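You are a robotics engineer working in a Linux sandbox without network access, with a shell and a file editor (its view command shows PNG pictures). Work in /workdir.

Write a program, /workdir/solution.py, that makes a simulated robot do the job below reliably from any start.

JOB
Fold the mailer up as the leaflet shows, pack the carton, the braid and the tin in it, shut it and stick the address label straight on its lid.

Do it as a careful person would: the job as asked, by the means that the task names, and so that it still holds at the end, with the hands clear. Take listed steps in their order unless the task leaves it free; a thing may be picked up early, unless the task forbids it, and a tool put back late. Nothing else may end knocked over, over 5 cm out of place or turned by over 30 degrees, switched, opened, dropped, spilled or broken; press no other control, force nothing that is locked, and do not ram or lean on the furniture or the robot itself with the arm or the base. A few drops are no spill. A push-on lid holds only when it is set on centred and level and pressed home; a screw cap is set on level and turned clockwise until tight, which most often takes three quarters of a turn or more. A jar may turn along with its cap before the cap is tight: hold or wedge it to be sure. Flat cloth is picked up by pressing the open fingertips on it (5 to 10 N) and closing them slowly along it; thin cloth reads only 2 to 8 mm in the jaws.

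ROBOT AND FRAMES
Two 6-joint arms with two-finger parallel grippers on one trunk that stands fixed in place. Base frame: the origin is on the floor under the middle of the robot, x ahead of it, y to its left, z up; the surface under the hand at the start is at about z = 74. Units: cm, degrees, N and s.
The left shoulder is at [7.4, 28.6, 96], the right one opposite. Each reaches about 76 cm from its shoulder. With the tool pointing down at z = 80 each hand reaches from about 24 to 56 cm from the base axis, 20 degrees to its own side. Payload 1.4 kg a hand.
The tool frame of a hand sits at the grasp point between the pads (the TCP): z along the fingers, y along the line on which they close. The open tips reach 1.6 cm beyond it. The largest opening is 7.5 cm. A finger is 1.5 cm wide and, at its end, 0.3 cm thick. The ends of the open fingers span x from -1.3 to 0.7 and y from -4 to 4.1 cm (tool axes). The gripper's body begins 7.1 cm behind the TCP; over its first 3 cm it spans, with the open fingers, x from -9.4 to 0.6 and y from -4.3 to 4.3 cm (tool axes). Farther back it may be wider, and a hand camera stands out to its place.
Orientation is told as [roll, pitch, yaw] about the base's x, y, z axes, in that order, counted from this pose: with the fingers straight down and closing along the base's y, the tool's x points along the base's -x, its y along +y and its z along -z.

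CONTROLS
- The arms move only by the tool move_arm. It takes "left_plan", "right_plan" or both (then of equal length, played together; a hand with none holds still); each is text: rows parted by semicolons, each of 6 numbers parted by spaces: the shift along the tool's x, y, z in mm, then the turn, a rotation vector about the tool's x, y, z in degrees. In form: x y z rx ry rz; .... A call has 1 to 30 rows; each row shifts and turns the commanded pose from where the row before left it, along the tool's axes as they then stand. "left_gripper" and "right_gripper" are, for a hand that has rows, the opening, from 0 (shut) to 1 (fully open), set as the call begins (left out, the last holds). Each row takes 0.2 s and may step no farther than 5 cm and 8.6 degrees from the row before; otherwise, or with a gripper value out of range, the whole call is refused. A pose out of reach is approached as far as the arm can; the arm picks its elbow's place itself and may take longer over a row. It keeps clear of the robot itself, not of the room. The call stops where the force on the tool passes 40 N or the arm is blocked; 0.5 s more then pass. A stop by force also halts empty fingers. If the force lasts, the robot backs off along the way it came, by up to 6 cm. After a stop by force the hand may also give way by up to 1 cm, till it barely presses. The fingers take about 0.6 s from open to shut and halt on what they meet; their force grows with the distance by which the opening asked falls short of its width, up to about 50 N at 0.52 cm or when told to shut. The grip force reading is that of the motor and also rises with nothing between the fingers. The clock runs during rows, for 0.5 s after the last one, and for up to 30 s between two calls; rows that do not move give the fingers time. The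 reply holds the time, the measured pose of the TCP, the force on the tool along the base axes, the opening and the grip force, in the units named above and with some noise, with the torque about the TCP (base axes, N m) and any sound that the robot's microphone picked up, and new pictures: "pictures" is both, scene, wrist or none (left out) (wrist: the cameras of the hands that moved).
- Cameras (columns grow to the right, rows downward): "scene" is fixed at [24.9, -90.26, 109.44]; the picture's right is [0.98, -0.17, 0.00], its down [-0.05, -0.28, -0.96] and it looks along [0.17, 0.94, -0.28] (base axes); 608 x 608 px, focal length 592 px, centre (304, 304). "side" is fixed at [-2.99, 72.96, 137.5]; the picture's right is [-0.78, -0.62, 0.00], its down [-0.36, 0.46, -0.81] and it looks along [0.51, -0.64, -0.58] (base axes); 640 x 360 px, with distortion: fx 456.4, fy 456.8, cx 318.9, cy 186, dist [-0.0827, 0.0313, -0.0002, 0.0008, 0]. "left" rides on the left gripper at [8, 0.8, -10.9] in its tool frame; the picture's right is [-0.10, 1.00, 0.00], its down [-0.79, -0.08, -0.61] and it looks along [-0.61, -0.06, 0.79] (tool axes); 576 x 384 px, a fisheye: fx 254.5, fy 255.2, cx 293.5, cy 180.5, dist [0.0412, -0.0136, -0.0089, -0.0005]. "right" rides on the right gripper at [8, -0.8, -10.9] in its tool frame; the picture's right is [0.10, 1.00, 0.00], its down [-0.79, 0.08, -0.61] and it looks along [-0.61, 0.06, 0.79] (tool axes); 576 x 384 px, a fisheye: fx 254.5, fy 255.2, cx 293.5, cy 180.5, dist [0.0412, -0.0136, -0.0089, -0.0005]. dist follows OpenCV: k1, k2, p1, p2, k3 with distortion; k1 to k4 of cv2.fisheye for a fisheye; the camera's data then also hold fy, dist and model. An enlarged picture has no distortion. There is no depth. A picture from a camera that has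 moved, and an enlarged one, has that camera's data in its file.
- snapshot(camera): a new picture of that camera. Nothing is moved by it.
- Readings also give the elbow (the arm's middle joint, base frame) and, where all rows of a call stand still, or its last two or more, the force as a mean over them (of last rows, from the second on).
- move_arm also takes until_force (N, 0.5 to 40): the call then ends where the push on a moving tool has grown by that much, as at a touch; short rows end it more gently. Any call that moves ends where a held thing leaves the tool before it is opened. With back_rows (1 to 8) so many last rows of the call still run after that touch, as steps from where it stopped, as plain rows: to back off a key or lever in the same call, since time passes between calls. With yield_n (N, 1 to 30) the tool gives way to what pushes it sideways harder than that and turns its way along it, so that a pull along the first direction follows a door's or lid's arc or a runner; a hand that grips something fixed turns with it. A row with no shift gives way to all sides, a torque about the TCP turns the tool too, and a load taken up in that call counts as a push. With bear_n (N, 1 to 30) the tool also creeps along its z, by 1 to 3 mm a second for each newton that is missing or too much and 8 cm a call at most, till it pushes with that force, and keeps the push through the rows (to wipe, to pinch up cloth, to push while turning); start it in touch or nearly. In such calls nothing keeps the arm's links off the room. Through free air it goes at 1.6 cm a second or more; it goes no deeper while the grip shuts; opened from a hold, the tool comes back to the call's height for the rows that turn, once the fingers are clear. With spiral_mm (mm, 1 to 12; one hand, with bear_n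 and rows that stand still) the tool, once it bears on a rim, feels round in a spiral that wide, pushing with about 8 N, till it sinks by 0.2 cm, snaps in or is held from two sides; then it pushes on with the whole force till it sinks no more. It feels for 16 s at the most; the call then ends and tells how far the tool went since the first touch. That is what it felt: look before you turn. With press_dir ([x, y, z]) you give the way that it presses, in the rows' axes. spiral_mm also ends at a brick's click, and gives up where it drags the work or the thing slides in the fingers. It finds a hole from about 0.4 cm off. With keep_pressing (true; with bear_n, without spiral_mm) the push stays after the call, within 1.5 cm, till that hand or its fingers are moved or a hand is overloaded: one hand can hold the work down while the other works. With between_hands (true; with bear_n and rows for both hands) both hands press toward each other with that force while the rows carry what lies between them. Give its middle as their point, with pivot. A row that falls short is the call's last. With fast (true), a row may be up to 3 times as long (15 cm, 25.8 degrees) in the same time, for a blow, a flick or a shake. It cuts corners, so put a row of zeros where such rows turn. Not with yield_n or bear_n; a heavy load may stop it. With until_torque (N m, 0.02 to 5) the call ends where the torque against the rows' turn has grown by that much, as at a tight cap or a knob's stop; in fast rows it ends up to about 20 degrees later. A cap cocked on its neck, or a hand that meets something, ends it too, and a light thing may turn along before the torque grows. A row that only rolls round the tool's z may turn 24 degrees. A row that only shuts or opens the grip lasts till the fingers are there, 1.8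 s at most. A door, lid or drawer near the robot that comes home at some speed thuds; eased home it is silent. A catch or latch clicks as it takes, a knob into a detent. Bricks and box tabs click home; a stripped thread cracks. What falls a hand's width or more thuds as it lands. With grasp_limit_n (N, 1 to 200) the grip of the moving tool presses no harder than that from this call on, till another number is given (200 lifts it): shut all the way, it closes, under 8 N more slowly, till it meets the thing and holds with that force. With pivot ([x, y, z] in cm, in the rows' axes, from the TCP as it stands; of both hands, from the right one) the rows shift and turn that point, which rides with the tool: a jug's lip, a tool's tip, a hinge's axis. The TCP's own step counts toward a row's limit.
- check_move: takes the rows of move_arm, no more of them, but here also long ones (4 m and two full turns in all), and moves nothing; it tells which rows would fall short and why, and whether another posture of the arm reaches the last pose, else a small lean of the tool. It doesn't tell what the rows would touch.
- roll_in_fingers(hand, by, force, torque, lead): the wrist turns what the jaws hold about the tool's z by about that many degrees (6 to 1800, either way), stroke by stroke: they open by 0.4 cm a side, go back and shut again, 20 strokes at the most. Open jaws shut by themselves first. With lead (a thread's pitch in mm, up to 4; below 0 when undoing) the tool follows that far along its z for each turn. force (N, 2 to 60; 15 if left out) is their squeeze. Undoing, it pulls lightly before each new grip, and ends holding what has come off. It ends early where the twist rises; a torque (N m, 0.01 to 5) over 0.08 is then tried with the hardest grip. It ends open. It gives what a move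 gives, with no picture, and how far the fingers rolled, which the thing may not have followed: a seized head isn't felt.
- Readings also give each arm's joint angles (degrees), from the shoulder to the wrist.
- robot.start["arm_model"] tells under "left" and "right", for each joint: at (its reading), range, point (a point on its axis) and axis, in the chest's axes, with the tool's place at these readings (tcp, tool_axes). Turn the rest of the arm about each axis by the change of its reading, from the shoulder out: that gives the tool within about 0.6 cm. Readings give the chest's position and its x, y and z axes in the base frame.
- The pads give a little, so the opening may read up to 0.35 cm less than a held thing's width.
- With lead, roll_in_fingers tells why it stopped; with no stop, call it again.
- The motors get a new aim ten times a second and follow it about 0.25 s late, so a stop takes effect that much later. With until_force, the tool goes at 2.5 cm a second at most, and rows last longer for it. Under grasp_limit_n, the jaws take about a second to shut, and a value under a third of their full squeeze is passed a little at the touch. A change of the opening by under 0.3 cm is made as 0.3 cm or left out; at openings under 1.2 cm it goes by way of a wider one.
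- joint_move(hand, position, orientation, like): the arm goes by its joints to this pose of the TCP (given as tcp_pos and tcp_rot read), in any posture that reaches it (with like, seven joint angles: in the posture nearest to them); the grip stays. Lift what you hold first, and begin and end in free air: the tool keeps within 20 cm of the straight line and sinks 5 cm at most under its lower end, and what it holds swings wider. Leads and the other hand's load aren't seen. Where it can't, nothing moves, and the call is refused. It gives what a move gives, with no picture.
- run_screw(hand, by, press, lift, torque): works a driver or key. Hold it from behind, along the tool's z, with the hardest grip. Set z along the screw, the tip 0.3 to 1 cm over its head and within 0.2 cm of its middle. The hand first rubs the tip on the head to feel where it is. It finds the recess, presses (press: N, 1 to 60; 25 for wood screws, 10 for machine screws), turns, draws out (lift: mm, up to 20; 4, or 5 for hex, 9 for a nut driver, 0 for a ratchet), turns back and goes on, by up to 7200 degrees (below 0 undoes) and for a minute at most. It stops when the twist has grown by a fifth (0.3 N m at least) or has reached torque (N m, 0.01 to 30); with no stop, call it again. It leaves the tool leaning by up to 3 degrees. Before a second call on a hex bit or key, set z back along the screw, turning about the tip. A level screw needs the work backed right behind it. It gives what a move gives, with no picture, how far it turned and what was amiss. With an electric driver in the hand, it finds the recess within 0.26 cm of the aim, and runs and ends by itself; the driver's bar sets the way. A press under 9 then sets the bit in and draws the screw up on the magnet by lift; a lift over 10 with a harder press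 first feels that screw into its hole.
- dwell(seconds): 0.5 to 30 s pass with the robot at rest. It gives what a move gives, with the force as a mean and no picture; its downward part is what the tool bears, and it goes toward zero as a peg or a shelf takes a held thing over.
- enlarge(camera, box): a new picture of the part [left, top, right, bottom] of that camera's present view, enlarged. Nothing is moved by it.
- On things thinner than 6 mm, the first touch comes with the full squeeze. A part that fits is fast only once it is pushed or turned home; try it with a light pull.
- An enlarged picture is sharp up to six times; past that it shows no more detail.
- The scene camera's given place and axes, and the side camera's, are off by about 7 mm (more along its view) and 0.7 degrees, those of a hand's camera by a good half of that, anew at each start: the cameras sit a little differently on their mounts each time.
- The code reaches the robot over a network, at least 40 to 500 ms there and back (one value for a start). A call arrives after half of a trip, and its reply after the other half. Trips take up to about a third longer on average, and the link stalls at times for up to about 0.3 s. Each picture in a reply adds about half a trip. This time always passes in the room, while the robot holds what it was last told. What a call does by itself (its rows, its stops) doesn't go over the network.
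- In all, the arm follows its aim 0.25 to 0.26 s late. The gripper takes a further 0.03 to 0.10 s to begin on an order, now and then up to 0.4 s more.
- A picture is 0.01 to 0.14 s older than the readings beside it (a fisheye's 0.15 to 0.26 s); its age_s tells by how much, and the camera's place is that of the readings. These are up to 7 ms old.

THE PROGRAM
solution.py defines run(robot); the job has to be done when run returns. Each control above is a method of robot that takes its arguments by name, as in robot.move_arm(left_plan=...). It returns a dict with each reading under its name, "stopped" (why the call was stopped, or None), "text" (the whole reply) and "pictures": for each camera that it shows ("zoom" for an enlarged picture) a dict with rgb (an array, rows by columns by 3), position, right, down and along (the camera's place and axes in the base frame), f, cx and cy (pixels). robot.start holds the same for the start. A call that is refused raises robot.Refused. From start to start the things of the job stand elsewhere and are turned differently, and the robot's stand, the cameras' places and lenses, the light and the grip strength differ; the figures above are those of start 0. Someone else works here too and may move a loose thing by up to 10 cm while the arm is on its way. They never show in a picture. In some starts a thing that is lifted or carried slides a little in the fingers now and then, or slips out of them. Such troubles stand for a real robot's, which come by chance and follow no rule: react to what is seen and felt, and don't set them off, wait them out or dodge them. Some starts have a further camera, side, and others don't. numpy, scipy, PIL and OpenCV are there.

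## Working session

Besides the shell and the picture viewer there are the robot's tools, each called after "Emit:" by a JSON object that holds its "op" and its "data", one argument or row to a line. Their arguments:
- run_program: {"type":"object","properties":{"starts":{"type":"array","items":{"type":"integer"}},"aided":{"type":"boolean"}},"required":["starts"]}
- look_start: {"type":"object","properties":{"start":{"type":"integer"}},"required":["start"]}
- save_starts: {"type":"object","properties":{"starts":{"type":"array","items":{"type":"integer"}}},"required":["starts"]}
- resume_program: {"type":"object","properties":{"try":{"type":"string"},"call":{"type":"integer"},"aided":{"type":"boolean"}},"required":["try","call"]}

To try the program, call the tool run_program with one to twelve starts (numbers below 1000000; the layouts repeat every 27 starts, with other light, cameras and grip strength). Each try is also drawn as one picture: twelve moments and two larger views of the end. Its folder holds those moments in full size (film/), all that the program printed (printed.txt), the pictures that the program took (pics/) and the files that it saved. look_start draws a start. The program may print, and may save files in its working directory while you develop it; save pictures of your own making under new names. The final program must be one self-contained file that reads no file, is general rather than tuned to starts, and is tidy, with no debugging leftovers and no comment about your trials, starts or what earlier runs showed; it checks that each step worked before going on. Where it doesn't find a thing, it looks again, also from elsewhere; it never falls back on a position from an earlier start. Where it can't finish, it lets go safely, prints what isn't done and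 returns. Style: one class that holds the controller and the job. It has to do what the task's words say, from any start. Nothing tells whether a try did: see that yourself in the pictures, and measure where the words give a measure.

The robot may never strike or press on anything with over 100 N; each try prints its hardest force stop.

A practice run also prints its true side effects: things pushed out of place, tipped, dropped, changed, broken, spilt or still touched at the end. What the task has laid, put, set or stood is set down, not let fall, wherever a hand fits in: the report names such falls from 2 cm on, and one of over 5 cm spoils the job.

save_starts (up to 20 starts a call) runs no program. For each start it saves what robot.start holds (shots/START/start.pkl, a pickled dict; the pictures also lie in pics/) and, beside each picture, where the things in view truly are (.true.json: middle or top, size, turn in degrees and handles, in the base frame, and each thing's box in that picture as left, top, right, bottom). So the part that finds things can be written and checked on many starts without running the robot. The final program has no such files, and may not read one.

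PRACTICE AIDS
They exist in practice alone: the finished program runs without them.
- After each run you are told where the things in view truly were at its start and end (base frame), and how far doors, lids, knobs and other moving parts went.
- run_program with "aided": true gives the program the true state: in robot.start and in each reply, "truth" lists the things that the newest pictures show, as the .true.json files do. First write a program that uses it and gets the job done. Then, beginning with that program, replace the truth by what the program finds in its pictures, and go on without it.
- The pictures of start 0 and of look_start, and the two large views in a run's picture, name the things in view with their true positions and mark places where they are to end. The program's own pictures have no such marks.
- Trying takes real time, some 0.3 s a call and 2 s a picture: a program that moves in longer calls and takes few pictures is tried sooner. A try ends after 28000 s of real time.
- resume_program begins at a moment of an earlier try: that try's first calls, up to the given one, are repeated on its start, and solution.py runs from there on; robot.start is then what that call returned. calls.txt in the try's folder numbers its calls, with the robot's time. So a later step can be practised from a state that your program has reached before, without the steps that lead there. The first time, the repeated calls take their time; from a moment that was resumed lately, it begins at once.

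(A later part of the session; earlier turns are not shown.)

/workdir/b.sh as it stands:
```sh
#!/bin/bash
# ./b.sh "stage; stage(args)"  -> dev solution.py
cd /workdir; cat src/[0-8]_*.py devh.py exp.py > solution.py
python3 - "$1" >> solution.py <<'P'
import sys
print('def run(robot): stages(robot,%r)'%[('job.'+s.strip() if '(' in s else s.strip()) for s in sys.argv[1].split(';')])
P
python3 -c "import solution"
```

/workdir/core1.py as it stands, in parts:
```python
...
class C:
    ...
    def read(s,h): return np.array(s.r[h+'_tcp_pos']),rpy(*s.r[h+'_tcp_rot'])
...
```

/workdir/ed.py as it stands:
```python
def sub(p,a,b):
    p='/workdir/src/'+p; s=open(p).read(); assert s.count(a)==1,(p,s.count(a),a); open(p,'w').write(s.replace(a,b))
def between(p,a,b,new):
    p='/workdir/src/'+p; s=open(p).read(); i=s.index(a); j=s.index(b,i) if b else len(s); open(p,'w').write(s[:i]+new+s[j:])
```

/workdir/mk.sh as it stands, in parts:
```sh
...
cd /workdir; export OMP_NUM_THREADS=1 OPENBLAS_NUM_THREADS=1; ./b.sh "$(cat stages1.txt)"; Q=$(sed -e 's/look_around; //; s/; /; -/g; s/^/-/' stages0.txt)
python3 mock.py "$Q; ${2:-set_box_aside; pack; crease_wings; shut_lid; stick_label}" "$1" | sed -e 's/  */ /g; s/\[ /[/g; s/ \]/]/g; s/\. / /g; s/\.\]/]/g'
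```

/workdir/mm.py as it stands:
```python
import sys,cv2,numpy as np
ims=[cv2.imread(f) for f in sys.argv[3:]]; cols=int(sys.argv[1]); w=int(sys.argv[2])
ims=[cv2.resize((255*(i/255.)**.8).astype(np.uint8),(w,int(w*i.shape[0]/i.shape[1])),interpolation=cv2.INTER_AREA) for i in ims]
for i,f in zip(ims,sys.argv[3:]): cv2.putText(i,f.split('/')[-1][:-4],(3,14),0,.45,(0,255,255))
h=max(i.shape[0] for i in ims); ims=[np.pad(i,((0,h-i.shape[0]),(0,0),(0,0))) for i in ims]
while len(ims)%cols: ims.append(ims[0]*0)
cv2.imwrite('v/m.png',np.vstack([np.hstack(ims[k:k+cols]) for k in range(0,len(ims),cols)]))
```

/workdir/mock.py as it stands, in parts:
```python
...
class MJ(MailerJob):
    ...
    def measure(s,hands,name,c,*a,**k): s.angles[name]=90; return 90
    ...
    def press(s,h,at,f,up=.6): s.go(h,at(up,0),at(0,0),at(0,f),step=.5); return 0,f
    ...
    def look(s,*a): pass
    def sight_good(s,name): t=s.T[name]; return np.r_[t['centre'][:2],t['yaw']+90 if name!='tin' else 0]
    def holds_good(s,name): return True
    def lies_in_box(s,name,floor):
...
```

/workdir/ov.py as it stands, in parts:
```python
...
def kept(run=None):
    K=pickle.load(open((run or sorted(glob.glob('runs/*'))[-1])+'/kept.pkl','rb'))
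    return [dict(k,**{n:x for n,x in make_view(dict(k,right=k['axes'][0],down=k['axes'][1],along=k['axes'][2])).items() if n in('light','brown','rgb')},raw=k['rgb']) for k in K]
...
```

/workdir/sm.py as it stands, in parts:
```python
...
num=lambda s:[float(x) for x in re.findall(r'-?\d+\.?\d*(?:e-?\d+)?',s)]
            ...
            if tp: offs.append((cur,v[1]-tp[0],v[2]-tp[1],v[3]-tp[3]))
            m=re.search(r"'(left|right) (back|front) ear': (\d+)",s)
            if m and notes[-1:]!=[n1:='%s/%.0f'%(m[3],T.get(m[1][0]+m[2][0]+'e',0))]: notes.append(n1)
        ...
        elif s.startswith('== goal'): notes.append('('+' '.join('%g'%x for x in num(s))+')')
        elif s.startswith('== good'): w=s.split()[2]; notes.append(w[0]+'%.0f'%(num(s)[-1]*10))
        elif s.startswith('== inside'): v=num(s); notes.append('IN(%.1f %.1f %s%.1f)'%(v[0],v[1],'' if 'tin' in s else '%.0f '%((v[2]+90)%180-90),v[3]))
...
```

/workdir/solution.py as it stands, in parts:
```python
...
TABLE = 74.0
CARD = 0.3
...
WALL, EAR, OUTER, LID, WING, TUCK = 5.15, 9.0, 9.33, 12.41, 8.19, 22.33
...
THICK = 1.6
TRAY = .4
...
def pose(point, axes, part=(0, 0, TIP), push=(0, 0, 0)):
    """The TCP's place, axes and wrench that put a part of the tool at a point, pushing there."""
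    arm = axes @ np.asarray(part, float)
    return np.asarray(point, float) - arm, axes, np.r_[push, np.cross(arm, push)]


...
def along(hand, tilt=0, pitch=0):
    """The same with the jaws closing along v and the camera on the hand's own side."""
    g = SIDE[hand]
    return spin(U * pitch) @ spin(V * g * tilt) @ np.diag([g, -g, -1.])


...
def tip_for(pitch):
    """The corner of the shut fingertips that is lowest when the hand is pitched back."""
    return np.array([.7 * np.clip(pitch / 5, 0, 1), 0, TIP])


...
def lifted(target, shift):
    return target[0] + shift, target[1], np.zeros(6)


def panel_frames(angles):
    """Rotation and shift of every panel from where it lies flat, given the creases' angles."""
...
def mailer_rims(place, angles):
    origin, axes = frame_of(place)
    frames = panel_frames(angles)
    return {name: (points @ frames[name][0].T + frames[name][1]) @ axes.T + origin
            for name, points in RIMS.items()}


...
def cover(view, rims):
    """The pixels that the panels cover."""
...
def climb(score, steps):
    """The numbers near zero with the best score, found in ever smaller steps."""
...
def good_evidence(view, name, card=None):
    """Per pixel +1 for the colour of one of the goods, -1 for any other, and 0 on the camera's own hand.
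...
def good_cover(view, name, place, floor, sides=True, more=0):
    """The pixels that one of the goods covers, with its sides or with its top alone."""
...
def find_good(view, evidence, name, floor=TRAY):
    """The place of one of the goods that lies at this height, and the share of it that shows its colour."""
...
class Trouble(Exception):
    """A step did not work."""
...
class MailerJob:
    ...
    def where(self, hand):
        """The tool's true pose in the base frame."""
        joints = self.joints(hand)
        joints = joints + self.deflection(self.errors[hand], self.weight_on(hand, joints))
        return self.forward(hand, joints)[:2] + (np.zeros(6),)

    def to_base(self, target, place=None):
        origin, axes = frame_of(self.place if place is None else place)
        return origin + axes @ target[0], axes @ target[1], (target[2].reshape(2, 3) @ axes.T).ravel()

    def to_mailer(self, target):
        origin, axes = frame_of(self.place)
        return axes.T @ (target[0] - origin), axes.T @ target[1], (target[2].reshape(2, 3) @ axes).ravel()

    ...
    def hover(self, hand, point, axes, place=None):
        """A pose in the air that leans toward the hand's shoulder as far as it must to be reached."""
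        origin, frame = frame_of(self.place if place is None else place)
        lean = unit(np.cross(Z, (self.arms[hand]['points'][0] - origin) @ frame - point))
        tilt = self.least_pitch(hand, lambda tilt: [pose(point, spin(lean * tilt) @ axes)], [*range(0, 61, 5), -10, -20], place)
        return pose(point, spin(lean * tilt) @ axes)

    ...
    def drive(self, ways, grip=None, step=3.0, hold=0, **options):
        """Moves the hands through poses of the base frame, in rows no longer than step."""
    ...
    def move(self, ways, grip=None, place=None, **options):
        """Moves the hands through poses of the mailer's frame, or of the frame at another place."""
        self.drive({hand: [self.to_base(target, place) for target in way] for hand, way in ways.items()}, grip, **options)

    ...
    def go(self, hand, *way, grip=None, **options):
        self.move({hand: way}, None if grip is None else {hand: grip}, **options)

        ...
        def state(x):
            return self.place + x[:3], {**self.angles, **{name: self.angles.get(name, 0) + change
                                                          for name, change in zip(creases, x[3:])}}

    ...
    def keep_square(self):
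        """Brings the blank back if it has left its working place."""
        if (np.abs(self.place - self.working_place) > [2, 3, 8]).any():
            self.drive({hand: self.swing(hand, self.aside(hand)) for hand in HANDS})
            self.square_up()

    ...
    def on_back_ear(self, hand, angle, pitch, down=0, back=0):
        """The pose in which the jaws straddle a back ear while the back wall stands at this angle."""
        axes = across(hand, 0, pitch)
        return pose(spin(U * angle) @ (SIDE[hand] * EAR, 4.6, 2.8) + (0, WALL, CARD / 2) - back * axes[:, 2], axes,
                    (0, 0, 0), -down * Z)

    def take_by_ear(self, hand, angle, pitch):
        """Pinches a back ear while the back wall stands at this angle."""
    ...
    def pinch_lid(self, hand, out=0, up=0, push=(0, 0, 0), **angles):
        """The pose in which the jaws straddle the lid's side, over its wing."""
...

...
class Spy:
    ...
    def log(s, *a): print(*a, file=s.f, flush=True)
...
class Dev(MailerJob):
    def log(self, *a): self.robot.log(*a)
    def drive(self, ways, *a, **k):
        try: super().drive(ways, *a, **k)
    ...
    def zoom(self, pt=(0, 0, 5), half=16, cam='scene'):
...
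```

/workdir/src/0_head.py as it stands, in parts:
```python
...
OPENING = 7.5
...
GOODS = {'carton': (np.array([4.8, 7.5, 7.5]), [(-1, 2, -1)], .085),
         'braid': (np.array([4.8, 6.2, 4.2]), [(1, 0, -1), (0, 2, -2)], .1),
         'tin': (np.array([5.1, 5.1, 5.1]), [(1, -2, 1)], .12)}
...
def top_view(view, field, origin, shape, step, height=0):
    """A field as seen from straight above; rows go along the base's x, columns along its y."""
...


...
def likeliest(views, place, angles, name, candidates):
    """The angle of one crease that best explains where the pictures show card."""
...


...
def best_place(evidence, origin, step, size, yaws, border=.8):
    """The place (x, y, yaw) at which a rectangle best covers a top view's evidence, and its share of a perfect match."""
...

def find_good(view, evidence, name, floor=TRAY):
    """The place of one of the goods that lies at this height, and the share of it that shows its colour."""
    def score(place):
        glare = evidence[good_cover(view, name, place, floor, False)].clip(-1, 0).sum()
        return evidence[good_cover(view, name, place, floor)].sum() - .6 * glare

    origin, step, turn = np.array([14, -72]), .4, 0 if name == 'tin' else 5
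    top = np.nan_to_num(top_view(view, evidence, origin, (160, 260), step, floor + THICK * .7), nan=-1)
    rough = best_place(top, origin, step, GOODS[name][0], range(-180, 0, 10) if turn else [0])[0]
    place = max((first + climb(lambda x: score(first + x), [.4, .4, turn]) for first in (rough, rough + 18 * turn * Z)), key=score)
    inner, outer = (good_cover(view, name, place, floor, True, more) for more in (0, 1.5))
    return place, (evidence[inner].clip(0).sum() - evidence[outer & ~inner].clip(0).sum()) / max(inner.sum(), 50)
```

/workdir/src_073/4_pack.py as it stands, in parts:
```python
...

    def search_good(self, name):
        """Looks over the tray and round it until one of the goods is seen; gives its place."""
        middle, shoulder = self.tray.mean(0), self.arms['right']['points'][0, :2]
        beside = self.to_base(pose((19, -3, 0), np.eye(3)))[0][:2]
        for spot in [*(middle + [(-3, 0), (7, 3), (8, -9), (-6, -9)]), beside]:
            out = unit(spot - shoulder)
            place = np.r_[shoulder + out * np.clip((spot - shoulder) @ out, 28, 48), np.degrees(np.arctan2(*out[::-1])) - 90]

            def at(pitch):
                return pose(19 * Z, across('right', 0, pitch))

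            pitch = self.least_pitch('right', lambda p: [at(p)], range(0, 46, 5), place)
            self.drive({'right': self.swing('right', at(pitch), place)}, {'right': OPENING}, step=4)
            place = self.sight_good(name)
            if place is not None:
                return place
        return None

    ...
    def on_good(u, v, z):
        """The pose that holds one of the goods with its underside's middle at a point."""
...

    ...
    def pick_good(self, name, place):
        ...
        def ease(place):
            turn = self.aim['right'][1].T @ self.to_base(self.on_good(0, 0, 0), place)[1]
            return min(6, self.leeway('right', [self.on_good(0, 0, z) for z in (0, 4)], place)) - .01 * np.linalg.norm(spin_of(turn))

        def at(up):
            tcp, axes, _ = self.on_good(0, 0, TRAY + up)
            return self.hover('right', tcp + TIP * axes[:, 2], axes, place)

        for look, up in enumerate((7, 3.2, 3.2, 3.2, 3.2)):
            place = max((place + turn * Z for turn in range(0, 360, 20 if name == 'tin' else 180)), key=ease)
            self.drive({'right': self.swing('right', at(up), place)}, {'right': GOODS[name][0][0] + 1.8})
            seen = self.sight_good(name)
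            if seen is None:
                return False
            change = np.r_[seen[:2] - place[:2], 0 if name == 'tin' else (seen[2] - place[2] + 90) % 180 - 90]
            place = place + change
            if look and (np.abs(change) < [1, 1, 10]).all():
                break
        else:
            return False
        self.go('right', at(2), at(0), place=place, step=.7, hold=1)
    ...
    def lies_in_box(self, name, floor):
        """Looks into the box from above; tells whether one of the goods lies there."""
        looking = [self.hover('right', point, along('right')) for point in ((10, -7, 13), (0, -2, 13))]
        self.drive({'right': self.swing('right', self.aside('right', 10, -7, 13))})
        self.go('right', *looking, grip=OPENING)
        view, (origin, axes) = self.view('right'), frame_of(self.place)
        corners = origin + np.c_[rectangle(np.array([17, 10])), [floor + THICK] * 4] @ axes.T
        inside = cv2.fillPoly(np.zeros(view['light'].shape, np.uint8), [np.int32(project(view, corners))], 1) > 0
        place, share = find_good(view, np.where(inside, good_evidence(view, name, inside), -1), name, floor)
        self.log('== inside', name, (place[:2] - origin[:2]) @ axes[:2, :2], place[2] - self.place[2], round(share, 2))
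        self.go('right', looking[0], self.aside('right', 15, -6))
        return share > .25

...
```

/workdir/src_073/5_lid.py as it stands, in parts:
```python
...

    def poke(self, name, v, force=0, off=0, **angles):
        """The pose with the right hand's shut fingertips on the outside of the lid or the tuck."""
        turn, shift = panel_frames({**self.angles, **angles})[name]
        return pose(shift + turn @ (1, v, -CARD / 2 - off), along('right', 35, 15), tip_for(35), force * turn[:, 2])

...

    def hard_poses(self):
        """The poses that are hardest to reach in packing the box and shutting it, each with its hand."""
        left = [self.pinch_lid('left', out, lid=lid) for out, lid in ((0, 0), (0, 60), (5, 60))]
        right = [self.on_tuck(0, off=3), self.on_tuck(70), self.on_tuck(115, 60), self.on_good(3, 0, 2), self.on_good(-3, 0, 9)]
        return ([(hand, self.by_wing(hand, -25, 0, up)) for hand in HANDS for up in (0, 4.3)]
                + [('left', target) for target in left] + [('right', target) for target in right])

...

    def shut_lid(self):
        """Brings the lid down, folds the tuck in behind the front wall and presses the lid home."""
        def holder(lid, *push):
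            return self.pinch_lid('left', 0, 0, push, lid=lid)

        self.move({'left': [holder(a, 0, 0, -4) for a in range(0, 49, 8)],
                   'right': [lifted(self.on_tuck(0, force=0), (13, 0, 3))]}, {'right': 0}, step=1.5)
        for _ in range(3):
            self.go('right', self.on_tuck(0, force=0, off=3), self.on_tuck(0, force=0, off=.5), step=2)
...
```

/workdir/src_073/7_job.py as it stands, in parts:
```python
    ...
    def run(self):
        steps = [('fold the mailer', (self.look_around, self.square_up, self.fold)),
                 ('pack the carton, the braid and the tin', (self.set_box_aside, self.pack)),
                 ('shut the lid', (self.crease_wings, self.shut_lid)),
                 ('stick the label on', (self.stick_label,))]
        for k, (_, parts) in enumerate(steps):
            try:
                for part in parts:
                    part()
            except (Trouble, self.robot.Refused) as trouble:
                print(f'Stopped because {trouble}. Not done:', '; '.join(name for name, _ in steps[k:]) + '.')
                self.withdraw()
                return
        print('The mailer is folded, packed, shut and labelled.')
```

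```bash
cd /workdir && export OMP_NUM_THREADS=1 OPENBLAS_NUM_THREADS=1 && cat > t2.py <<'E'
import pickle,re,sys,numpy as np
from solution import *
np.set_printoptions(precision=2,suppress=True,linewidth=200)
def load(k):
    v=dict(k); rgb=cv2.GaussianBlur(k['rgb'].astype(np.float32),(0,0),.7); v.update(rgb=rgb,light=rgb.mean(-1),brown=(rgb[...,0]-rgb[...,2])/(rgb.sum(-1)+60)); return v
for run in sys.argv[1:]:
    K={k['call']:k for k in pickle.load(open(f'runs/{run}/kept.pkl','rb'))}
    call=0; rays=[]; last=None; out=''
    for l in open(f'runs/{run}/log.txt'):
        m=re.match(r'\s*(?:T )?(\d+) ',l)
        if m: call=int(m[1])
        if l.startswith('== good'):
            name=l.split()[2]; c=call if call in K else call+1; v=load(K[c]); ev=good_evidence(v,name)*(1-cv2.dilate(cover(v,mailer_rims(v['place'],v['angles'])),np.ones((15,15))))
            place,sh=find_good(v,ev,name)
            if v['tool'][0][2]>TABLE+15:
                rays=[]; out+='\n'+run[4:]+' '+name[0]+' %.0f,%.0f:'%tuple(place[:2])
            d=np.r_[place[:2],TABLE+TRAY+THICK*.7]-v['position']; slope=d[:2]/d[2]
            def score(x):
                p=place+np.r_[x[:2]+slope*x[3],x[2]]; f=TRAY+x[3]
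                return ev[good_cover(v,name,p,f)].sum()-.6*ev[good_cover(v,name,p,f,False)].clip(-1,0).sum()
            x=climb(score,[.3,.3,0 if name=='tin' else 3,.4])
            rays.append((place[:2],slope))
            A=np.vstack([np.c_[np.eye(2),-s] for p,s in rays]+[[0,0,.3]]); b=np.concatenate([p for p,s in rays]+[[0]]); t=np.linalg.lstsq(A,b,rcond=None)[0]
            out+=' | size %5.2f (%.2f %.2f) tri %5.2f (%.2f %.2f)'%(x[3],*(x[:2]+slope*x[3]),t[2],*(t[:2]-place[:2])) if len(rays)>1 else ' size %5.2f'%x[3]
    print(out)
E
python3 t2.py 081_start37 081_start55 077_start85 077_start113 073_start3 073_start8
```

```text
start37 c 45,-24: size -1.50 | size -0.75 (0.02 0.55) tri  0.14 (0.11 -0.16) | size -0.70 (0.08 0.65) tri  0.13 (0.13 -0.20)
start37 b 53,-26: size -0.80 | size -0.90 (0.19 0.73) tri -0.07 (0.57 0.26) | size -1.00 (0.36 1.28) tri -0.09 (0.33 0.13)
start37 t 61,-27: size -0.45 | size -0.60 (0.47 0.09) tri -0.60 (0.89 0.05) | size -0.85 (0.91 0.26) tri -0.91 (1.50 0.18)
start37 t 63,-27: size -0.74 | size -0.65 (0.56 0.15) tri -0.26 (0.34 0.08) | size -0.70 (0.79 0.19) tri -0.53 (0.91 0.16)
start37 t 66,-26: size -1.05 | size -0.69 (0.54 0.11) tri -0.63 (0.96 0.17) | size -1.00 (1.09 0.26) tri -0.89 (1.46 0.19)
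start37 t 68,-26: size -0.80 | size -0.44 (0.39 0.10) tri  0.56 (-0.78 -0.24) | size -0.80 (0.85 0.24) tri  0.10 (0.11 -0.30)

start55 c 60,-35: size  0.05 | size -0.20 (-0.00 -0.16) tri  0.38 (-0.04 0.47) | size  0.00 (0.00 0.00) tri  0.32 (-0.02 0.41)
start55 b 51,-34: size  0.00 | size -0.40 (-0.01 -0.39) tri  0.38 (0.03 0.45) | size  0.00 (0.00 0.00) tri  0.40 (-0.06 0.70)
start55 t 43,-35: size -0.10 | size -0.30 (0.23 0.14) tri -0.06 (0.22 0.00) | size -0.30 (0.32 0.25) tri -0.07 (0.12 0.06)

start85 c 45,-31: size -0.75 | size -0.10 (-0.07 0.10) tri -0.13 (0.46 0.20) | size -0.50 (-0.00 0.51) tri -0.17 (0.32 0.26)
start85 b 53,-33: size -1.95 | size -0.85 (0.11 0.64) tri -0.14 (0.69 0.40) | size -0.35 (0.04 0.41) tri -0.14 (0.51 0.16)
start85 t 61,-34: size -1.45 | size -0.55 (0.40 0.00) tri -0.99 (1.35 -0.00) | size -0.55 (0.52 -0.07) tri -1.11 (1.68 -0.11)

start113 c 48,-28: size -1.30 | size -0.30 (0.20 0.01) tri  0.07 (-0.12 -0.21) | size -0.35 (0.35 0.02) tri -0.00 (0.02 -0.17)
start113 b 47,-37: size -1.20 | size  0.00 (0.00 0.00) tri  0.15 (-0.18 -0.04) | size -0.70 (0.80 -0.19) tri  0.22 (-0.36 -0.18)
start113 t 46,-45: size  0.00 | size -0.25 (0.19 -0.03) tri -0.04 (0.08 -0.11) | size -0.40 (0.41 -0.07) tri -0.01 (0.00 -0.13)

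start3 c 27,-35: size  0.15 | size -0.60 (0.49 0.20) tri  1.28 (-1.35 -0.92) | size -0.10 (0.04 -0.11) tri  0.07 (-0.62 -0.44)
start3 b 37,-33: size -1.15 | size -0.10 (0.01 -0.10) tri -0.26 (0.03 -0.28) | size -0.19 (0.03 -0.25) tri -0.08 (-0.04 0.00)
start3 t 45,-32: size -1.15 | size -0.25 (0.22 -0.03) tri -0.25 (0.28 -0.14) | size -0.35 (0.38 -0.06) tri  0.09 (-0.24 -0.07)

start8 c 43,-43: size -0.60 | size  0.00 (0.00 0.00) tri  0.24 (-0.13 0.29) | size -0.15 (0.02 -0.20) tri  0.22 (-0.03 0.34)
start8 b 51,-43: size -2.10 | size -0.50 (-0.06 -0.48) tri -0.23 (0.10 -0.31) | size -0.10 (0.00 -0.13) tri -0.10 (0.02 -0.08)
start8 t 59,-43: size -0.45 | size -0.05 (0.05 -0.00) tri -0.08 (0.09 -0.21) | size -0.35 (0.40 -0.07) tri -0.23 (0.38 -0.20)
```

```bash
cd /workdir
for r in 077_start85 077_start113 073_start3 073_start8; do awk '/== shut_lid/,/== tuck/' runs/$r/log.txt | tail -9 | grep -v " r t .*5\. -6\." | cut -c1-130 | sed 's/lbe=.*lwt=/../' | grep -v "^==" | head -6; done
cat > exp.py <<'E'
def xtuck(job, u0, L0, Tm, brace, L1=60):
    def holder(lid, *push): return job.pinch_lid('left', 0, 0, push, lid=lid)
    def on_tuck(angle, lid=L0, force=6, off=0):
        turn, shift = panel_frames({**job.angles, 'lid': lid, 'tuck': angle})['tuck']
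        return pose(shift + turn @ (u0, TUCK + 4.8, -CARD / 2 - off), along('right', 35, 15), tip_for(35), force * turn[:, 2])
    def braced(target, lid): return holder(lid, 0, -brace * target[2][1], -4 - brace * min(0, target[2][2]))
    job.move({'left': [holder(a, 0, 0, -4) for a in np.linspace(0, L0, 7)], 'right': [lifted(on_tuck(0, force=0), (13, 0, 3))]}, {'right': 0}, step=1.5)
    job.zoom((0, 0, 8))
    job.go('right', on_tuck(0, force=0, off=3), on_tuck(0, force=0, off=.5), step=2)
    for part in ([*range(10, 61, 10)], [*np.linspace(70, Tm, 6)]):
        way = [on_tuck(a) for a in part]
        job.move({'right': way, 'left': [braced(t, L0) for t in way]}, step=1, hold=1); job.zoom((0, 0, 8))
    for a in np.linspace(L0, L1, 4)[1:]:
        job.move({'right': [on_tuck(Tm, a)], 'left': [braced(on_tuck(Tm, a), a)]}, step=.7); job.zoom((0, 0, 8))
    job.move({'right': [on_tuck(110, L1, 0, 1), lifted(on_tuck(100, L1, 0, 1), 6 * Z), job.hover('right', (5, -6, 16), along('right', 20, 10))], 'left': [holder(L1, 0, 0, -4)]})
    job.zoom((0, 0, 8))
E
cat > bx.sh <<'E'
#!/bin/bash
# ./bx.sh N "xfun(job,..); ..." : first N stages then experiments
cd /workdir; ./b.sh "$(cut -d';' -f1-$1 stages1.txt); $2"; sed -i 's/job\.x/x/g' solution.py
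E
chmod +x bx.sh; cat > lx.sh <<'E'
#!/bin/bash
cd /workdir; cut -c1-260 $(ls -d runs/* | tail -${1:-1} | head -1)/log.txt | sed -E 's/ (lbe|lfe|liw|low|lwt|rbe|rfe|riw|row|rwt)=[-0-9.]+//g; s/ t [0-9.]+ aim/ /; s/rot \[[^]]*\] //' | tr -s ' '
E
chmod +x lx.sh; ./bx.sh 16 "xtuck(job,-3,44,120,.8)"
```

```text
323 r t 580.1 aim [ 0.43 -3.79  9.97] err [0.66 0.32 0.06] rot [ 0.3 -1.4 -1.4] F [ 5. -8.  2.] g 0.0 38.7  
323 l t 580.1 aim [-5.5   0.64 11.6 ] err [ 0.08 -0.47 -0.61] rot [-0.1  0.5  0.1] F [-2.  6. -0.] g 0.51 53.0  
324 r t 582.1 aim [ 0.43 -4.05  8.07] err [0.41 0.7  0.35] rot [ 0.8 -1.1 -1.3] F [ 1. -4.  3.] g 0.0 38.9  
324 l t 582.1 aim [-5.5  -0.13 10.56] err [-0.07 -0.3  -0.47] rot [-0.9  0.3  1.2] F [-0.  6.  5.] g 0.51 52.6  
325 l t 584.4 aim [-5.5  -0.13 10.56] err [-0.06 -0.17 -0.47] rot [-0.5  0.4  1. ] F [-1.  1.  4.] g 0.51 53.4  
   T 326 bw=91.0 fw=89.3 ..94.6 l=59.4 tf=108.5 [[43.5, 2.2, 74.1], -77.0, 0]
311 r t 543.3 aim [ 0.43 -3.79  9.97] err [ 0.49  0.36 -0.  ] rot [ 0.6 -0.9 -1.2] F [ 2. -7.  0.] g 0.0 40.0  
311 l t 543.3 aim [-5.5   0.64 11.6 ] err [-0.2  -0.23 -0.38] rot [ 0.8  0.6 -0. ] F [2. 4. 1.] g 0.49 52.2  
312 r t 545.3 aim [ 0.43 -4.05  8.07] err [0.26 0.77 0.35] rot [ 1.8 -0.5 -1.2] F [ 0. -2.  2.] g 0.0 39.6  
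312 l t 545.3 aim [-5.5  -0.13 10.56] err [-0.28 -0.15 -0.25] rot [0.3 0.4 0.6] F [1. 6. 3.] g 0.49 52.3  
313 l t 547.5 aim [-5.5  -0.13 10.56] err [-0.34  0.05 -0.21] rot [0.4 0.5 0.5] F [-1. -2.  1.] g 0.49 52.4  
   T 314 bw=90.8 fw=89.3 ..88.2 l=60.5 tf=108.1 [[39.9, -8.7, 74.1], -96.0, 0]
347 r t 609.9 aim [ 0.43 -3.79  9.97] err [0.31 0.25 0.16] rot [-0.1 -0.9 -0.8] F [-2. -4. -2.] g 0.0 45.0  
347 l t 609.9 aim [-5.5   0.64 11.6 ] err [-0.11 -0.35 -0.52] rot [0.1 0.6 0.1] F [-1.  2.  2.] g 0.48 59.6  
348 r t 612.1 aim [ 0.43 -4.05  8.07] err [0.12 0.57 0.54] rot [ 0.6 -0.6 -0.9] F [ 1. -3.  2.] g 0.0 45.0  
348 l t 612.1 aim [-5.5  -0.13 10.56] err [-0.2  -0.2  -0.37] rot [-0.6  0.4  0.9] F [-1.  3.  2.] g 0.48 59.0  
349 l t 614.4 aim [-5.5  -0.13 10.56] err [-0.24 -0.03 -0.42] rot [-0.2  0.5  0.9] F [-1. -2.  6.] g 0.48 58.9  
   T 350 bw=90.9 fw=89.3 ..86.8 l=59.2 tf=108.5 [[40.4, -1.7, 74.1], -86.0, 0]
413 r t 786.7 aim [ 0.43 -3.79  9.97] err [-0.02 -0.45 -0.07] rot [-1.5 -0.8  0.1] F [  1. -11.   5.] g 0.0 39.5  
413 l t 786.7 aim [-5.5   0.64 11.6 ] err [-0.41 -0.42 -1.22] rot [-0.4  1.1  0.9] F [1. 6. 3.] g 0.53 55.3  
414 r t 789.0 aim [ 0.43 -4.05  8.07] err [-0.19 -0.18  0.29] rot [-1.4 -0.2  0.3] F [-0. -4.  2.] g 0.0 39.4  
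414 l t 789.0 aim [-5.5  -0.13 10.56] err [-0.59 -0.19 -0.92] rot [-1.1  0.4  2.2] F [0. 7. 6.] g 0.53 56.3  
415 l t 791.5 aim [-5.5  -0.13 10.56] err [-0.57 -0.14 -0.86] rot [-0.4  0.7  1.8] F [-1. -0.  2.] g 0.53 56.2  
   T 416 bw=91.0 fw=89.3 ..87.2 l=59.2 tf=108.6 [[40.2, -8.4, 74.1], -87.0, 0]
```

Emit:
{"op": "resume_program", "data": {
  "try": "081_start55",
  "call": 311,
  "aided": true
}}

```text
start 55: the program ran to its end; ended at 610 s after 16 calls; force stops 0; side effects: parcel lid is still touched; parcel left dust is still touched; picture: runs/082_start55/film.png
truly, at the start (base frame, cm): mailer middle [45.6, -3.5, 74.1], turned -109.0 degrees; carton middle [58.6, -35.9, 75.2], turned 93.0 degrees; mailer inside top [46.0, -3.6, 74.3], turned -109.0 degrees; braid middle [50.4, -36.0, 75.2], turned 86.0 degrees; tin middle [42.1, -36.0, 75.2], turned 98.0 degrees; address label middle [49.9, 39.5, 81.5], turned -106.0 degrees; mailer front wall middle [37.3, -0.7, 74.1], turned to 0.0 degrees (shut 90.0, open 0.0); mailer left front ear middle [41.1, 9.9, 74.1], turned to -0.0 degrees (shut 90.0, open 0.0); mailer right front ear middle [33.8, -11.4, 74.1], turned to -0.0 degrees (shut 90.0, open 0.0); mailer left outer wall middle [49.8, 8.8, 74.1], turned to -0.0 degrees (shut 90.0, open 0.0); mailer left wall top middle [51.1, 12.6, 74.1], turned to 0.0 degrees (shut 90.0, open 0.0); mailer right outer wall middle [41.5, -15.8, 74.1], turned to -0.0 degrees (shut 90.0, open 0.0); mailer left inner wall middle [52.3, 16.3, 74.1], turned to 0.0 degrees (shut 90.0, open 0.0); mailer right wall top middle [40.2, -19.6, 74.1], turned to 0.0 degrees (shut 90.0, open 0.0); mailer back wall middle [54.0, -6.3, 74.1], turned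 to -0.0 degrees (shut 90.0, open 0.0); mailer left back ear middle [57.5, 4.4, 74.1], turned to 0.0 degrees (shut 90.0, open 0.0)
truly, at the end (base frame, cm): mailer middle [42.3, -0.3, 74.1], turned -82.0 degrees; carton middle [42.1, 2.5, 75.1], turned -170.0 degrees; mailer inside top [42.7, -0.2, 74.3], turned -82.0 degrees; braid middle [43.2, -3.4, 75.1], turned -172.0 degrees; tin middle [42.1, 2.3, 76.7], turned 77.0 degrees; address label middle [49.9, 39.5, 81.5], turned -106.0 degrees; mailer left lid wing middle [42.2, 5.3, 83.5], turned to 172.0 degrees (shut 90.0, open 0.0); mailer left wall top middle [41.1, 8.6, 81.5], turned to 86.6 degrees (shut 90.0, open 0.0); mailer left inner wall middle [41.2, 8.3, 77.9], turned to 92.9 degrees (shut 90.0, open 0.0); mailer left outer wall middle [41.1, 9.0, 77.8], turned to 89.6 degrees (shut 90.0, open 0.0); mailer left front ear middle [38.3, 8.2, 77.7], turned to 89.5 degrees (shut 90.0, open 0.0); mailer lid middle [43.0, -0.2, 83.9], turned to 59.6 degrees (shut 90.0, open 0.0); mailer left back ear middle [43.9, 9.0, 77.6], turned to 89.5 degrees (shut 90.0, open 0.0); mailer tuck flap middle [38.1, -0.9, 83.1], turned to 108.5 degrees (shut 90.0, open 0.0); mailer front wall middle [37.2, -1.0, 77.8], turned to 89.4 degrees (shut 90.0, open 0.0); mailer back wall middle [47.4, 0.4, 77.8], turned to 91.0 degrees (shut 90.0, open 0.0)
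truly, parts that move: mailer front wall turns from 90 (shut) to 0 (open) degrees: 0 at the start, -0.1 to 145.5 on the way, 89.4 at the end; mailer left front ear turns from 90 (shut) to 0 (open) degrees: -0 at the start, -24.7 to 172 on the way, 89.5 at the end; mailer right front ear turns from 90 (shut) to 0 (open) degrees: -0 at the start, -24.7 to 172 on the way, 89.5 at the end; mailer left outer wall turns from 90 (shut) to 0 (open) degrees: -0 at the start, -0 to 90.4 on the way, 89.6 at the end; mailer left wall top turns from 90 (shut) to 0 (open) degrees: 0 at the start, 0 to 99 on the way, 86.6 at the end; mailer right outer wall turns from 90 (shut) to 0 (open) degrees: -0 at the start, -0 to 90.4 on the way, 89.6 at the end; mailer left inner wall turns from 90 (shut) to 0 (open) degrees: 0 at the start, 0 to 110.4 on the way, 92.9 at the end; mailer right wall top turns from 90 (shut) to 0 (open) degrees: 0 at the start, 0 to 98.8 on the way, 88.3 at the end
```

```bash
cd /workdir && ./lx.sh; python3 mm.py 4 330 $(ls $(ls -d runs/* | tail -1)/pics/*zoom.png | tail -7)
```

```text
== xtuck(job,-3,44,120,.8) from call 311 real 0
312 l [-5.5 0.95 11.91] err [-0.23 -0.09 -0.23] F [0. 1. 6.] g 0.5 60.1 
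312 r [ 9.43 -4.91 21.58] err [-0.13 0.02 0.17] F [ 0. 0. -2.] g 0.0 43.1 
 T 313 bw=91.1 fw=89.4 llW=172.0 l=42.3 [[41.8, -0.9, 74.3], -90.0, 1]
314 r [-3.57 -4.55 18.92] err [-0.09 -0.27 0.08] F [-4. 4. 0.] g 0.0 42.7 
315 r [-3.57 -6.42 14.02] err [ 0.53 -0.44 -0.3 ] F [ 5. -4. 7.] g 0.0 43.3 
315 l [-5.5 0.95 11.91] err [ 0.05 -0.23 -0.15] F [0. 2. 0.] g 0.5 60.0 
 T 316 bw=91.0 fw=89.4 llW=172.0 l=43.3 tf=60.9 [[41.6, -0.9, 74.2], -89.0, 0]
317 r [-3.57 -3.23 10.43] err [ 0.55 -0.35 0.08] F [ 3. -10. 5.] g 0.0 42.7 
317 l [-5.5 0.95 11.91] err [-0.13 -0.36 -0.37] F [-1. 4. -0.] g 0.5 59.7 
 T 318 fw=89.5 llW=172.0 l=44.0 rlW=103.1 tf=109.3 [[42.4, -0.7, 74.1], -83.0, 0]
319 r [-3.57 -3.44 9.65] err [ 0.45 -0.05 0.2 ] F [ 2. -4. 2.] g 0.0 43.2 
319 l [-5.5 0.55 11.49] err [-0.16 -0.31 -0.33] F [-1. 5. 4.] g 0.5 60.0 
 T 320 fw=89.5 llW=172.0 l=48.6 rlW=103.1 tf=112.7 [[42.5, -0.5, 74.1], -82.0, 0]
321 r [-3.57 -3.57 8.85] err [0.31 0.01 0.38] F [ 2. -7. 2.] g 0.0 43.1 
321 l [-5.5 0.19 11.04] err [-0.22 -0.3 -0.25] F [0. 6. 2.] g 0.5 60.0 
 T 322 fw=89.5 llW=172.0 l=53.7 rlW=103.1 tf=114.2 [[42.4, -0.4, 74.1], -82.0, 0]
323 r [-3.57 -3.63 8.03] err [0.27 0.04 0.45] F [-1. -5. 1.] g 0.0 43.1 
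323 l [-5.5 -0.13 10.56] err [-0.27 -0.29 -0.27] F [-1. 5. 4.] g 0.5 59.6 
 T 324 fw=89.5 llW=172.0 l=59.2 rlW=103.1 tf=114.2 [[42.4, -0.3, 74.2], -82.0, 0]
325 r [ 5. -6. 16.] err [-0.21 -0.25 0.17] F [ 2. -2. -2.] g 0.0 43.1 
325 l [-5.5 -0.13 10.56] err [-0.34 -0.15 -0.25] F [-2. -2. 1.] g 0.5 59.7 
 T 326 bw=91.0 fw=89.4 llW=172.0 l=59.6 tf=108.5 [[42.3, -0.3, 74.1], -82.0, 0]
== end at call 327 real 61
```

```bash
cd /workdir && cat > t.py <<'E'
from ed import *
between('5_lid.py','    def poke(','    def hard_poses(','''    def poke(self, name, u, v, force=0, off=0, **angles):
        """The pose with the right hand's shut fingertips on the outside of the lid or the tuck."""
        turn, shift = panel_frames({**self.angles, **angles})[name]
        return pose(shift + turn @ (u, v, -CARD / 2 - off), along('right', 35, 15), tip_for(35), force * turn[:, 2])

    def on_tuck(self, angle, lid=44, force=6, off=0):
        return self.poke('tuck', -3, TUCK + 4.8, force, off, lid=lid, tuck=angle)

    def on_top(self, lid, force=0, off=0):
        return self.poke('lid', 1, TUCK - 1.5, force, off, lid=lid)

''')
sub('5_lid.py',"self.on_tuck(70), self.on_tuck(115, 60), self.on_good","self.on_tuck(70), self.on_tuck(125, 60), self.on_good")
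between('5_lid.py','    def shut_lid(',None,'''    def fold_tuck(self):
        """Brings the lid part way down and folds the tuck in behind the front wall; the left hand still holds the lid."""
        def holder(lid, against=(0, 0, 0)):
            return self.to_base(self.pinch_lid('left', 0, 0, -4 * Z - .8 * np.minimum(against, (0, 9, 0)), lid=lid), place)

        place, lid = self.place, 0
        for _ in range(4):
            self.drive({'left': [holder(a) for a in np.linspace(lid, 44, 7)],
                        'right': [self.to_base(lifted(self.on_tuck(0, force=0), (17, 0, 3)))]}, {'right': 0}, step=1.5)
            self.go('right', self.on_tuck(0, force=0, off=3), self.on_tuck(0, force=0, off=.5), step=2)
            for stage, step in (([(a, 44) for a in np.linspace(10, 125, 12)], 1), ([(125, a) for a in (48, 52, 56, 60)], .7)):
                self.drive({'right': [self.to_base(self.on_tuck(*state)) for state in stage],
                            'left': [holder(state[1], self.on_tuck(*state)[2][:3]) for state in stage]}, step=step, hold=1)
            away = [self.on_tuck(112, 60, 0, 1), lifted(self.on_tuck(100, 60, 0, 1), 6 * Z),
                    self.hover('right', (5, -6, 16), along('right', 20, 10))]
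            self.drive({'right': [self.to_base(target) for target in away], 'left': [holder(60)]})
            self.zoom((0, 0, 8))
            propped, self.angles['lid'] = self.where('left')[0][2] - self.aim['left'][0][2] > .2, 60
            if self.measure(['right'], 'tuck', [0, 20, 40, 60, 110]) > 85 and not propped:
                return
            lid = 60
        raise Trouble('the tuck would not go in')

    def shut_lid(self):
        """The right hand takes the lid over from the left one and presses it home."""
        self.go('right', self.on_top(60, 0, 2))
        self.go('right', self.on_top(60), self.on_top(62, 3), step=.7)
        pinch = lifted(self.to_mailer(self.aim['left']), 0)
        self.go('left', pinch, pinch, lifted(pinch, -5 * U), grip=2.2, step=1)
        self.go('left', lifted(pinch, (-6, 0, 5)), self.hover('left', (-15, -3, 16), along('left', 25)))
        self.angles.update({'tuck': 88, 'left wing': 100, 'right wing': 100})
        for force in (20, 25, 30):
            self.go('right', *[self.on_top(a, 3) for a in range(66, 85, 6)], step=.5)
            self.press('right', lambda up, push: self.on_top(91, push, up), force)
            self.go('right', self.on_top(90), self.on_top(70, 0, 1), self.on_top(50, 0, 3), lifted(self.on_top(50, 0, 3), (5, 0, 3)))
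            self.go('right', self.hover('right', (12, -3, 16), along('right', 15)), grip=OPENING)
            self.angles['lid'] = 91
            lid = likeliest(self.look(), self.place, self.angles, 'lid', range(55, 92, 4))
            self.log('== lid', lid)
            if lid > 80:
                return
            self.go('right', lifted(self.on_top(50, 0, 3), (5, 0, 3)), self.on_top(50, 0, 1), grip=0)
        raise Trouble('the lid would not stay shut')
''')
sub('7_job.py',"(self.crease_wings, self.shut_lid)","(self.crease_wings, self.fold_tuck, self.shut_lid)")

between('0_head.py','def find_good(',None,'''def find_good(view, evidence, name, floor=TRAY, near=False):
    """Place and height of one of the goods, and the share of it that shows its colour.

    The height is the given one unless the thing is near enough for its size to tell.
    """
    def score(place, floor):
        glare = evidence[good_cover(view, name, place, floor, False)].clip(-1, 0).sum()
        return evidence[good_cover(view, name, place, floor)].sum() - .6 * glare

    def raised(x):
        return place + x[:3] + x[3] * np.r_[sight[:2] / sight[2], 0], floor + x[3]

    origin, step, turn = np.array([14, -72]), .4, 0 if name == 'tin' else 5
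    top = np.nan_to_num(top_view(view, evidence, origin, (160, 260), step, floor + THICK * .7), nan=-1)
    rough = best_place(top, origin, step, GOODS[name][0], range(-180, 0, 10) if turn else [0])[0]
    place = max((first + climb(lambda x: score(first + x, floor), [.4, .4, turn]) for first in (rough, rough + 18 * turn * Z)),
                key=lambda place: score(place, floor))
    inner, outer = (good_cover(view, name, place, floor, True, more) for more in (0, 1.5))
    share = (evidence[inner].clip(0).sum() - evidence[outer & ~inner].clip(0).sum()) / max(inner.sum(), 50)
    if near:
        sight = np.r_[place[:2], TABLE + floor + THICK * .7] - view['position']
        change = climb(lambda x: score(*raised(x)), [.3, .3, .6 * turn, .4])
        place, floor = raised(np.r_[change[:3], np.clip(change[3] + .15, -.8, .4)])
    return place, floor, share
''')
between('4_pack.py','    def sight_good(','    def search_good(','''    def sight_good(self, name, near=False):
        """Where, and how high, the right camera sees one of the goods outside the box, if it does."""
        view = self.view('right')
        mailer = cv2.dilate(cover(view, mailer_rims(self.place, self.angles)), np.ones((15, 15)))
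        place, floor, share = find_good(view, good_evidence(view, name) * (1 - mailer), name, TRAY, near)
        self.log('== good', name, place, round(floor, 2), round(share, 2))
        return place if share > .25 else None, floor

''')
sub('4_pack.py','''            place = self.sight_good(name)
            if place''','''            place = self.sight_good(name)[0]
            if place''')
sub('4_pack.py','self.on_good(0, 0, TRAY + up)','self.on_good(0, 0, floor + up)')
sub('4_pack.py','''        for look, up in enumerate((7,''','''        floor = TRAY
        for look, up in enumerate((7,''')
sub('4_pack.py','seen = self.sight_good(name)\n','seen, floor = self.sight_good(name, near=True)\n')
sub('4_pack.py','place, share = find_good(view, np.where','place, _, share = find_good(view, np.where')
E
python3 t.py; sed -i 's/crease_wings; shut_lid/crease_wings; fold_tuck; shut_lid/' stages1.txt
python3 - <<'E'
s=open('/workdir/sm.py').read()
s=s.replace("notes.append(w[0]+'%.0f'%(num(s)[-1]*10))","notes.append(w[0]+'%.0f'%(num(s)[-1]*10)+('(%.1f)'%num(s)[-2] if abs(num(s)[-2]-.4)>.35 else ''))")
s=s.replace("            m=re.search(r\"'(left|right) (back|front) ear'","            if (m:=re.search(r\"'tuck': (\\d+)\",s)): notes.append('tuck%s/%.0f'%(m[1],T.get('tf',0)))\n            m=re.search(r\"'(left|right) (back|front) ear'")
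open('/workdir/sm.py','w').write(s)
s=open('/workdir/mock.py').read()
s=s.replace("def sight_good(s,name): t=s.T[name]; return np.r_[t['centre'][:2],t['yaw']+90 if name!='tin' else 0]","def sight_good(s,name,near=0): t=s.T[name]; return np.r_[t['centre'][:2],t['yaw']+90 if name!='tin' else 0],TRAY")
s=s.replace("    def holds_good","    def take_by_ear(s,h,a,p): s.go(h,*[s.on_back_ear(h,a,p,back=b) for b in (7,3,0)],grip=3)\n    def keep_square(s): pass\n    def holds_good")
open('/workdir/mock.py','w').write(s)
E
: > exp.py; ./b.sh "$(cut -d';' -f1-18 stages1.txt)"; tail -1 solution.py | tail -c 100
```

```text
eft')", "job.lock_side('left')", 'set_box_aside', 'pack', 'crease_wings', 'fold_tuck', 'shut_lid'])
```

Emit:
{"op": "resume_program", "data": {
  "try": "081_start55",
  "call": 311,
  "aided": true
}}

```text
start 55: the program ran to its end; ended at 631 s after 24 calls; force stops 0; side effects: none; picture: runs/083_start55/film.png
truly, at the start (base frame, cm): mailer middle [45.6, -3.5, 74.1], turned -109.0 degrees; carton middle [58.6, -35.9, 75.2], turned 93.0 degrees; mailer inside top [46.0, -3.6, 74.3], turned -109.0 degrees; braid middle [50.4, -36.0, 75.2], turned 86.0 degrees; tin middle [42.1, -36.0, 75.2], turned 98.0 degrees; address label middle [49.9, 39.5, 81.5], turned -106.0 degrees; mailer front wall middle [37.3, -0.7, 74.1], turned to 0.0 degrees (shut 90.0, open 0.0); mailer left front ear middle [41.1, 9.9, 74.1], turned to -0.0 degrees (shut 90.0, open 0.0); mailer right front ear middle [33.8, -11.4, 74.1], turned to -0.0 degrees (shut 90.0, open 0.0); mailer left outer wall middle [49.8, 8.8, 74.1], turned to -0.0 degrees (shut 90.0, open 0.0); mailer left wall top middle [51.1, 12.6, 74.1], turned to 0.0 degrees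 (shut 90.0, open 0.0); mailer right outer wall middle [41.5, -15.8, 74.1], turned to -0.0 degrees (shut 90.0, open 0.0); mailer left inner wall middle [52.3, 16.3, 74.1], turned to 0.0 degrees (shut 90.0, open 0.0); mailer right wall top middle [40.2, -19.6, 74.1], turned to 0.0 degrees (shut 90.0, open 0.0); mailer back wall middle [54.0, -6.3, 74.1], turned to -0.0 degrees (shut 90.0, open 0.0); mailer left back ear middle [57.5, 4.4, 74.1], turned to 0.0 degrees (shut 90.0, open 0.0)
truly, at the end (base frame, cm): mailer middle [42.5, -0.4, 74.1], turned -82.0 degrees; braid middle [43.3, -3.5, 75.1], turned -171.0 degrees; address label middle [49.9, 39.5, 81.5], turned -106.0 degrees; mailer right wall top middle [43.7, -9.3, 81.5], turned to 88.2 degrees (shut 90.0, open 0.0); mailer left wall top middle [41.3, 8.5, 81.5], turned to 86.5 degrees (shut 90.0, open 0.0); mailer right lid wing middle [43.8, -7.9, 78.6], turned to 103.0 degrees (shut 90.0, open 0.0); mailer right outer wall middle [43.8, -9.7, 77.8], turned to 89.6 degrees (shut 90.0, open 0.0); mailer right inner wall middle [43.7, -9.0, 77.9], turned to 91.2 degrees (shut 90.0, open 0.0); mailer left outer wall middle [41.2, 8.9, 77.8], turned to 89.6 degrees (shut 90.0, open 0.0); mailer left lid wing middle [41.7, 7.2, 78.6], turned to 103.2 degrees (shut 90.0, open 0.0); mailer left inner wall middle [41.3, 8.2, 77.9], turned to 92.9 degrees (shut 90.0, open 0.0); mailer lid middle [42.5, -0.4, 81.2], turned to 91.5 degrees (shut 90.0, open 0.0); mailer front wall middle [37.4, -1.1, 77.8], turned to 89.3 degrees (shut 90.0, open 0.0); mailer tuck flap middle [37.7, -1.1, 77.7], turned to 88.1 degrees (shut 90.0, open 0.0); mailer back wall middle [47.5, 0.3, 77.8], turned to 91.0 degrees (shut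 90.0, open 0.0); order tray middle [50.3, -36.0, 74.6], turned 90.0 degrees
truly, parts that move: mailer front wall turns from 90 (shut) to 0 (open) degrees: 0 at the start, 0 to 89.5 on the way, 89.3 at the end; mailer left front ear turns from 90 (shut) to 0 (open) degrees: -0 at the start, -0 to -0 on the way, -0 at the end; mailer right front ear turns from 90 (shut) to 0 (open) degrees: -0 at the start, -0 to 89.5 on the way, 89.5 at the end; mailer left outer wall turns from 90 (shut) to 0 (open) degrees: -0 at the start, -0 to 89.6 on the way, 89.6 at the end; mailer left wall top turns from 90 (shut) to 0 (open) degrees: 0 at the start, 0 to 86.6 on the way, 86.5 at the end; mailer right outer wall turns from 90 (shut) to 0 (open) degrees: -0 at the start, -0 to 89.6 on the way, 89.6 at the end; mailer left inner wall turns from 90 (shut) to 0 (open) degrees: 0 at the start, 0 to 92.9 on the way, 92.9 at the end; mailer right wall top turns from 90 (shut) to 0 (open) degrees: 0 at the start, 0 to 88.3 on the way, 88.2 at the end
```

```bash
cd /workdir && ./lx.sh
```

```text
== fold_tuck from call 311 real 0
312 l [-5.5 0.95 11.91] err [-0.19 -0.1 -0.26] F [0. 1. 6.] g 0.5 60.1 
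312 r [13.43 -4.91 21.58] err [-0.14 0.11 0.23] F [-0. 0. -2.] g 0.0 43.1 
313 r [-3.57 -4.55 18.92] err [-0.14 -0.26 0.17] F [-1. 1. 0.] g 0.0 42.7 
314 r [-3.57 -2.82 10.32] err [ 0.47 -0.51 0.16] F [ 5. -12. 3.] g 0.0 43.0 
314 l [-5.5 0.95 11.91] err [-0.2 -0.29 -0.37] F [-0. 8. 0.] g 0.5 60.0 
315 r [-3.57 -3.21 8.04] err [ 0.17 -0.08 0.42] F [-4. -2. 2.] g 0.0 42.9 
315 l [-5.5 -0.13 10.56] err [-0.37 -0.13 -0.33] F [1. 7. 4.] g 0.5 60.1 
316 r [ 5. -6. 16.] err [-0.15 -0.23 0.07] F [ 0. -1. -2.] g 0.0 43.4 
316 l [-5.5 -0.13 10.56] err [-0.38 0.12 -0.27] F [-2. -2. 4.] g 0.5 60.2 
 T 317 bw=91.0 fw=89.2 llW=172.0 l=59.7 rlW=103.1 tf=108.3 [[42.7, -0.2, 74.1], -82.0, 0]
 T 318 bw=91.0 fw=89.2 llW=172.0 l=59.7 rlW=103.1 tf=108.3 [[42.7, -0.2, 74.1], -82.0, 0]
== loc 0 [ 42.59 0.64 -80.91] {'tuck': 101}
== agree 0.93
== loc 0 [ 42.59 0.64 -80.89] {'tuck': 102}
== agree 0.93
== shut_lid from call 319 real 46
320 r [ 0.43 -1.05 13.92] err [-0.07 -0.38 0.21] F [ 2. -6. -1.] g 0.0 43.1 
321 r [ 0.43 -2.22 11.95] err [-0.23 -0.16 0.06] F [ 1. -1. 2.] g 0.0 43.0 
322 l [-10.05 -0.5 10.56] err [0.04 0.14 0.07] F [ 2. 1. -3.] g 2.21 0.1 
323 l [-15. -3. 16.] err [0.09 0.02 0.14] F [-2. -4. -1.] g 2.21 0.0 
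324 r [ 0.43 -3.24 8.9 ] err [ 0.01 -0.53 -0.15] F [0. 1. 4.] g 0.0 43.4 
325 r [ 0.43 -3.32 8.47] err [-0.15 -0.2 0.26] F [1. 3. 1.] g 0.0 43.2 
326 r [ 0.43 -3.31 8.17] err [-0.19 -0.17 0.36] F [1. 1. 2.] g 0.0 43.6 
327 r [ 0.43 -3.31 7.87] err [-0.13 -0.15 0.4 ] F [1. 0. 4.] g 0.0 43.5 
328 r [ 0.43 -3.31 7.57] err [-0.16 -0.16 0.43] F [0. 1. 3.] g 0.0 43.2 
329 r [ 0.43 -3.31 7.27] err [-0.16 -0.17 0.45] F [ 0. -0. 3.] g 0.0 42.9 
330 r [ 0.43 -3.31 7.32] err [ 0.08 -0.5 -0.27] F [ 3. -4. 23.] g 0.0 43.1 
== press r 20 up -0.56 felt 23 in 6
331 r [ 5.43 0.75 18.66] err [-0.04 0. -0.08] F [ 0. 1. -3.] g 0.0 42.8 
332 r [12. -3. 16.] err [-0.31 -0.06 0.24] F [-1. 1. 0.] g 7.45 0.2 
 T 333 fw=89.3 llW=103.2 l=91.5 rlW=103.0 [[42.5, -0.4, 74.1], -82.0, 0]
 T 334 fw=89.3 llW=103.2 l=91.5 rlW=103.0 tf=88.1 [[42.5, -0.4, 74.1], -82.0, 0]
== loc 0 [ 42.31 0.55 -80.55] {}
== agree 0.92
== lid 87
== end at call 335 real 86
```

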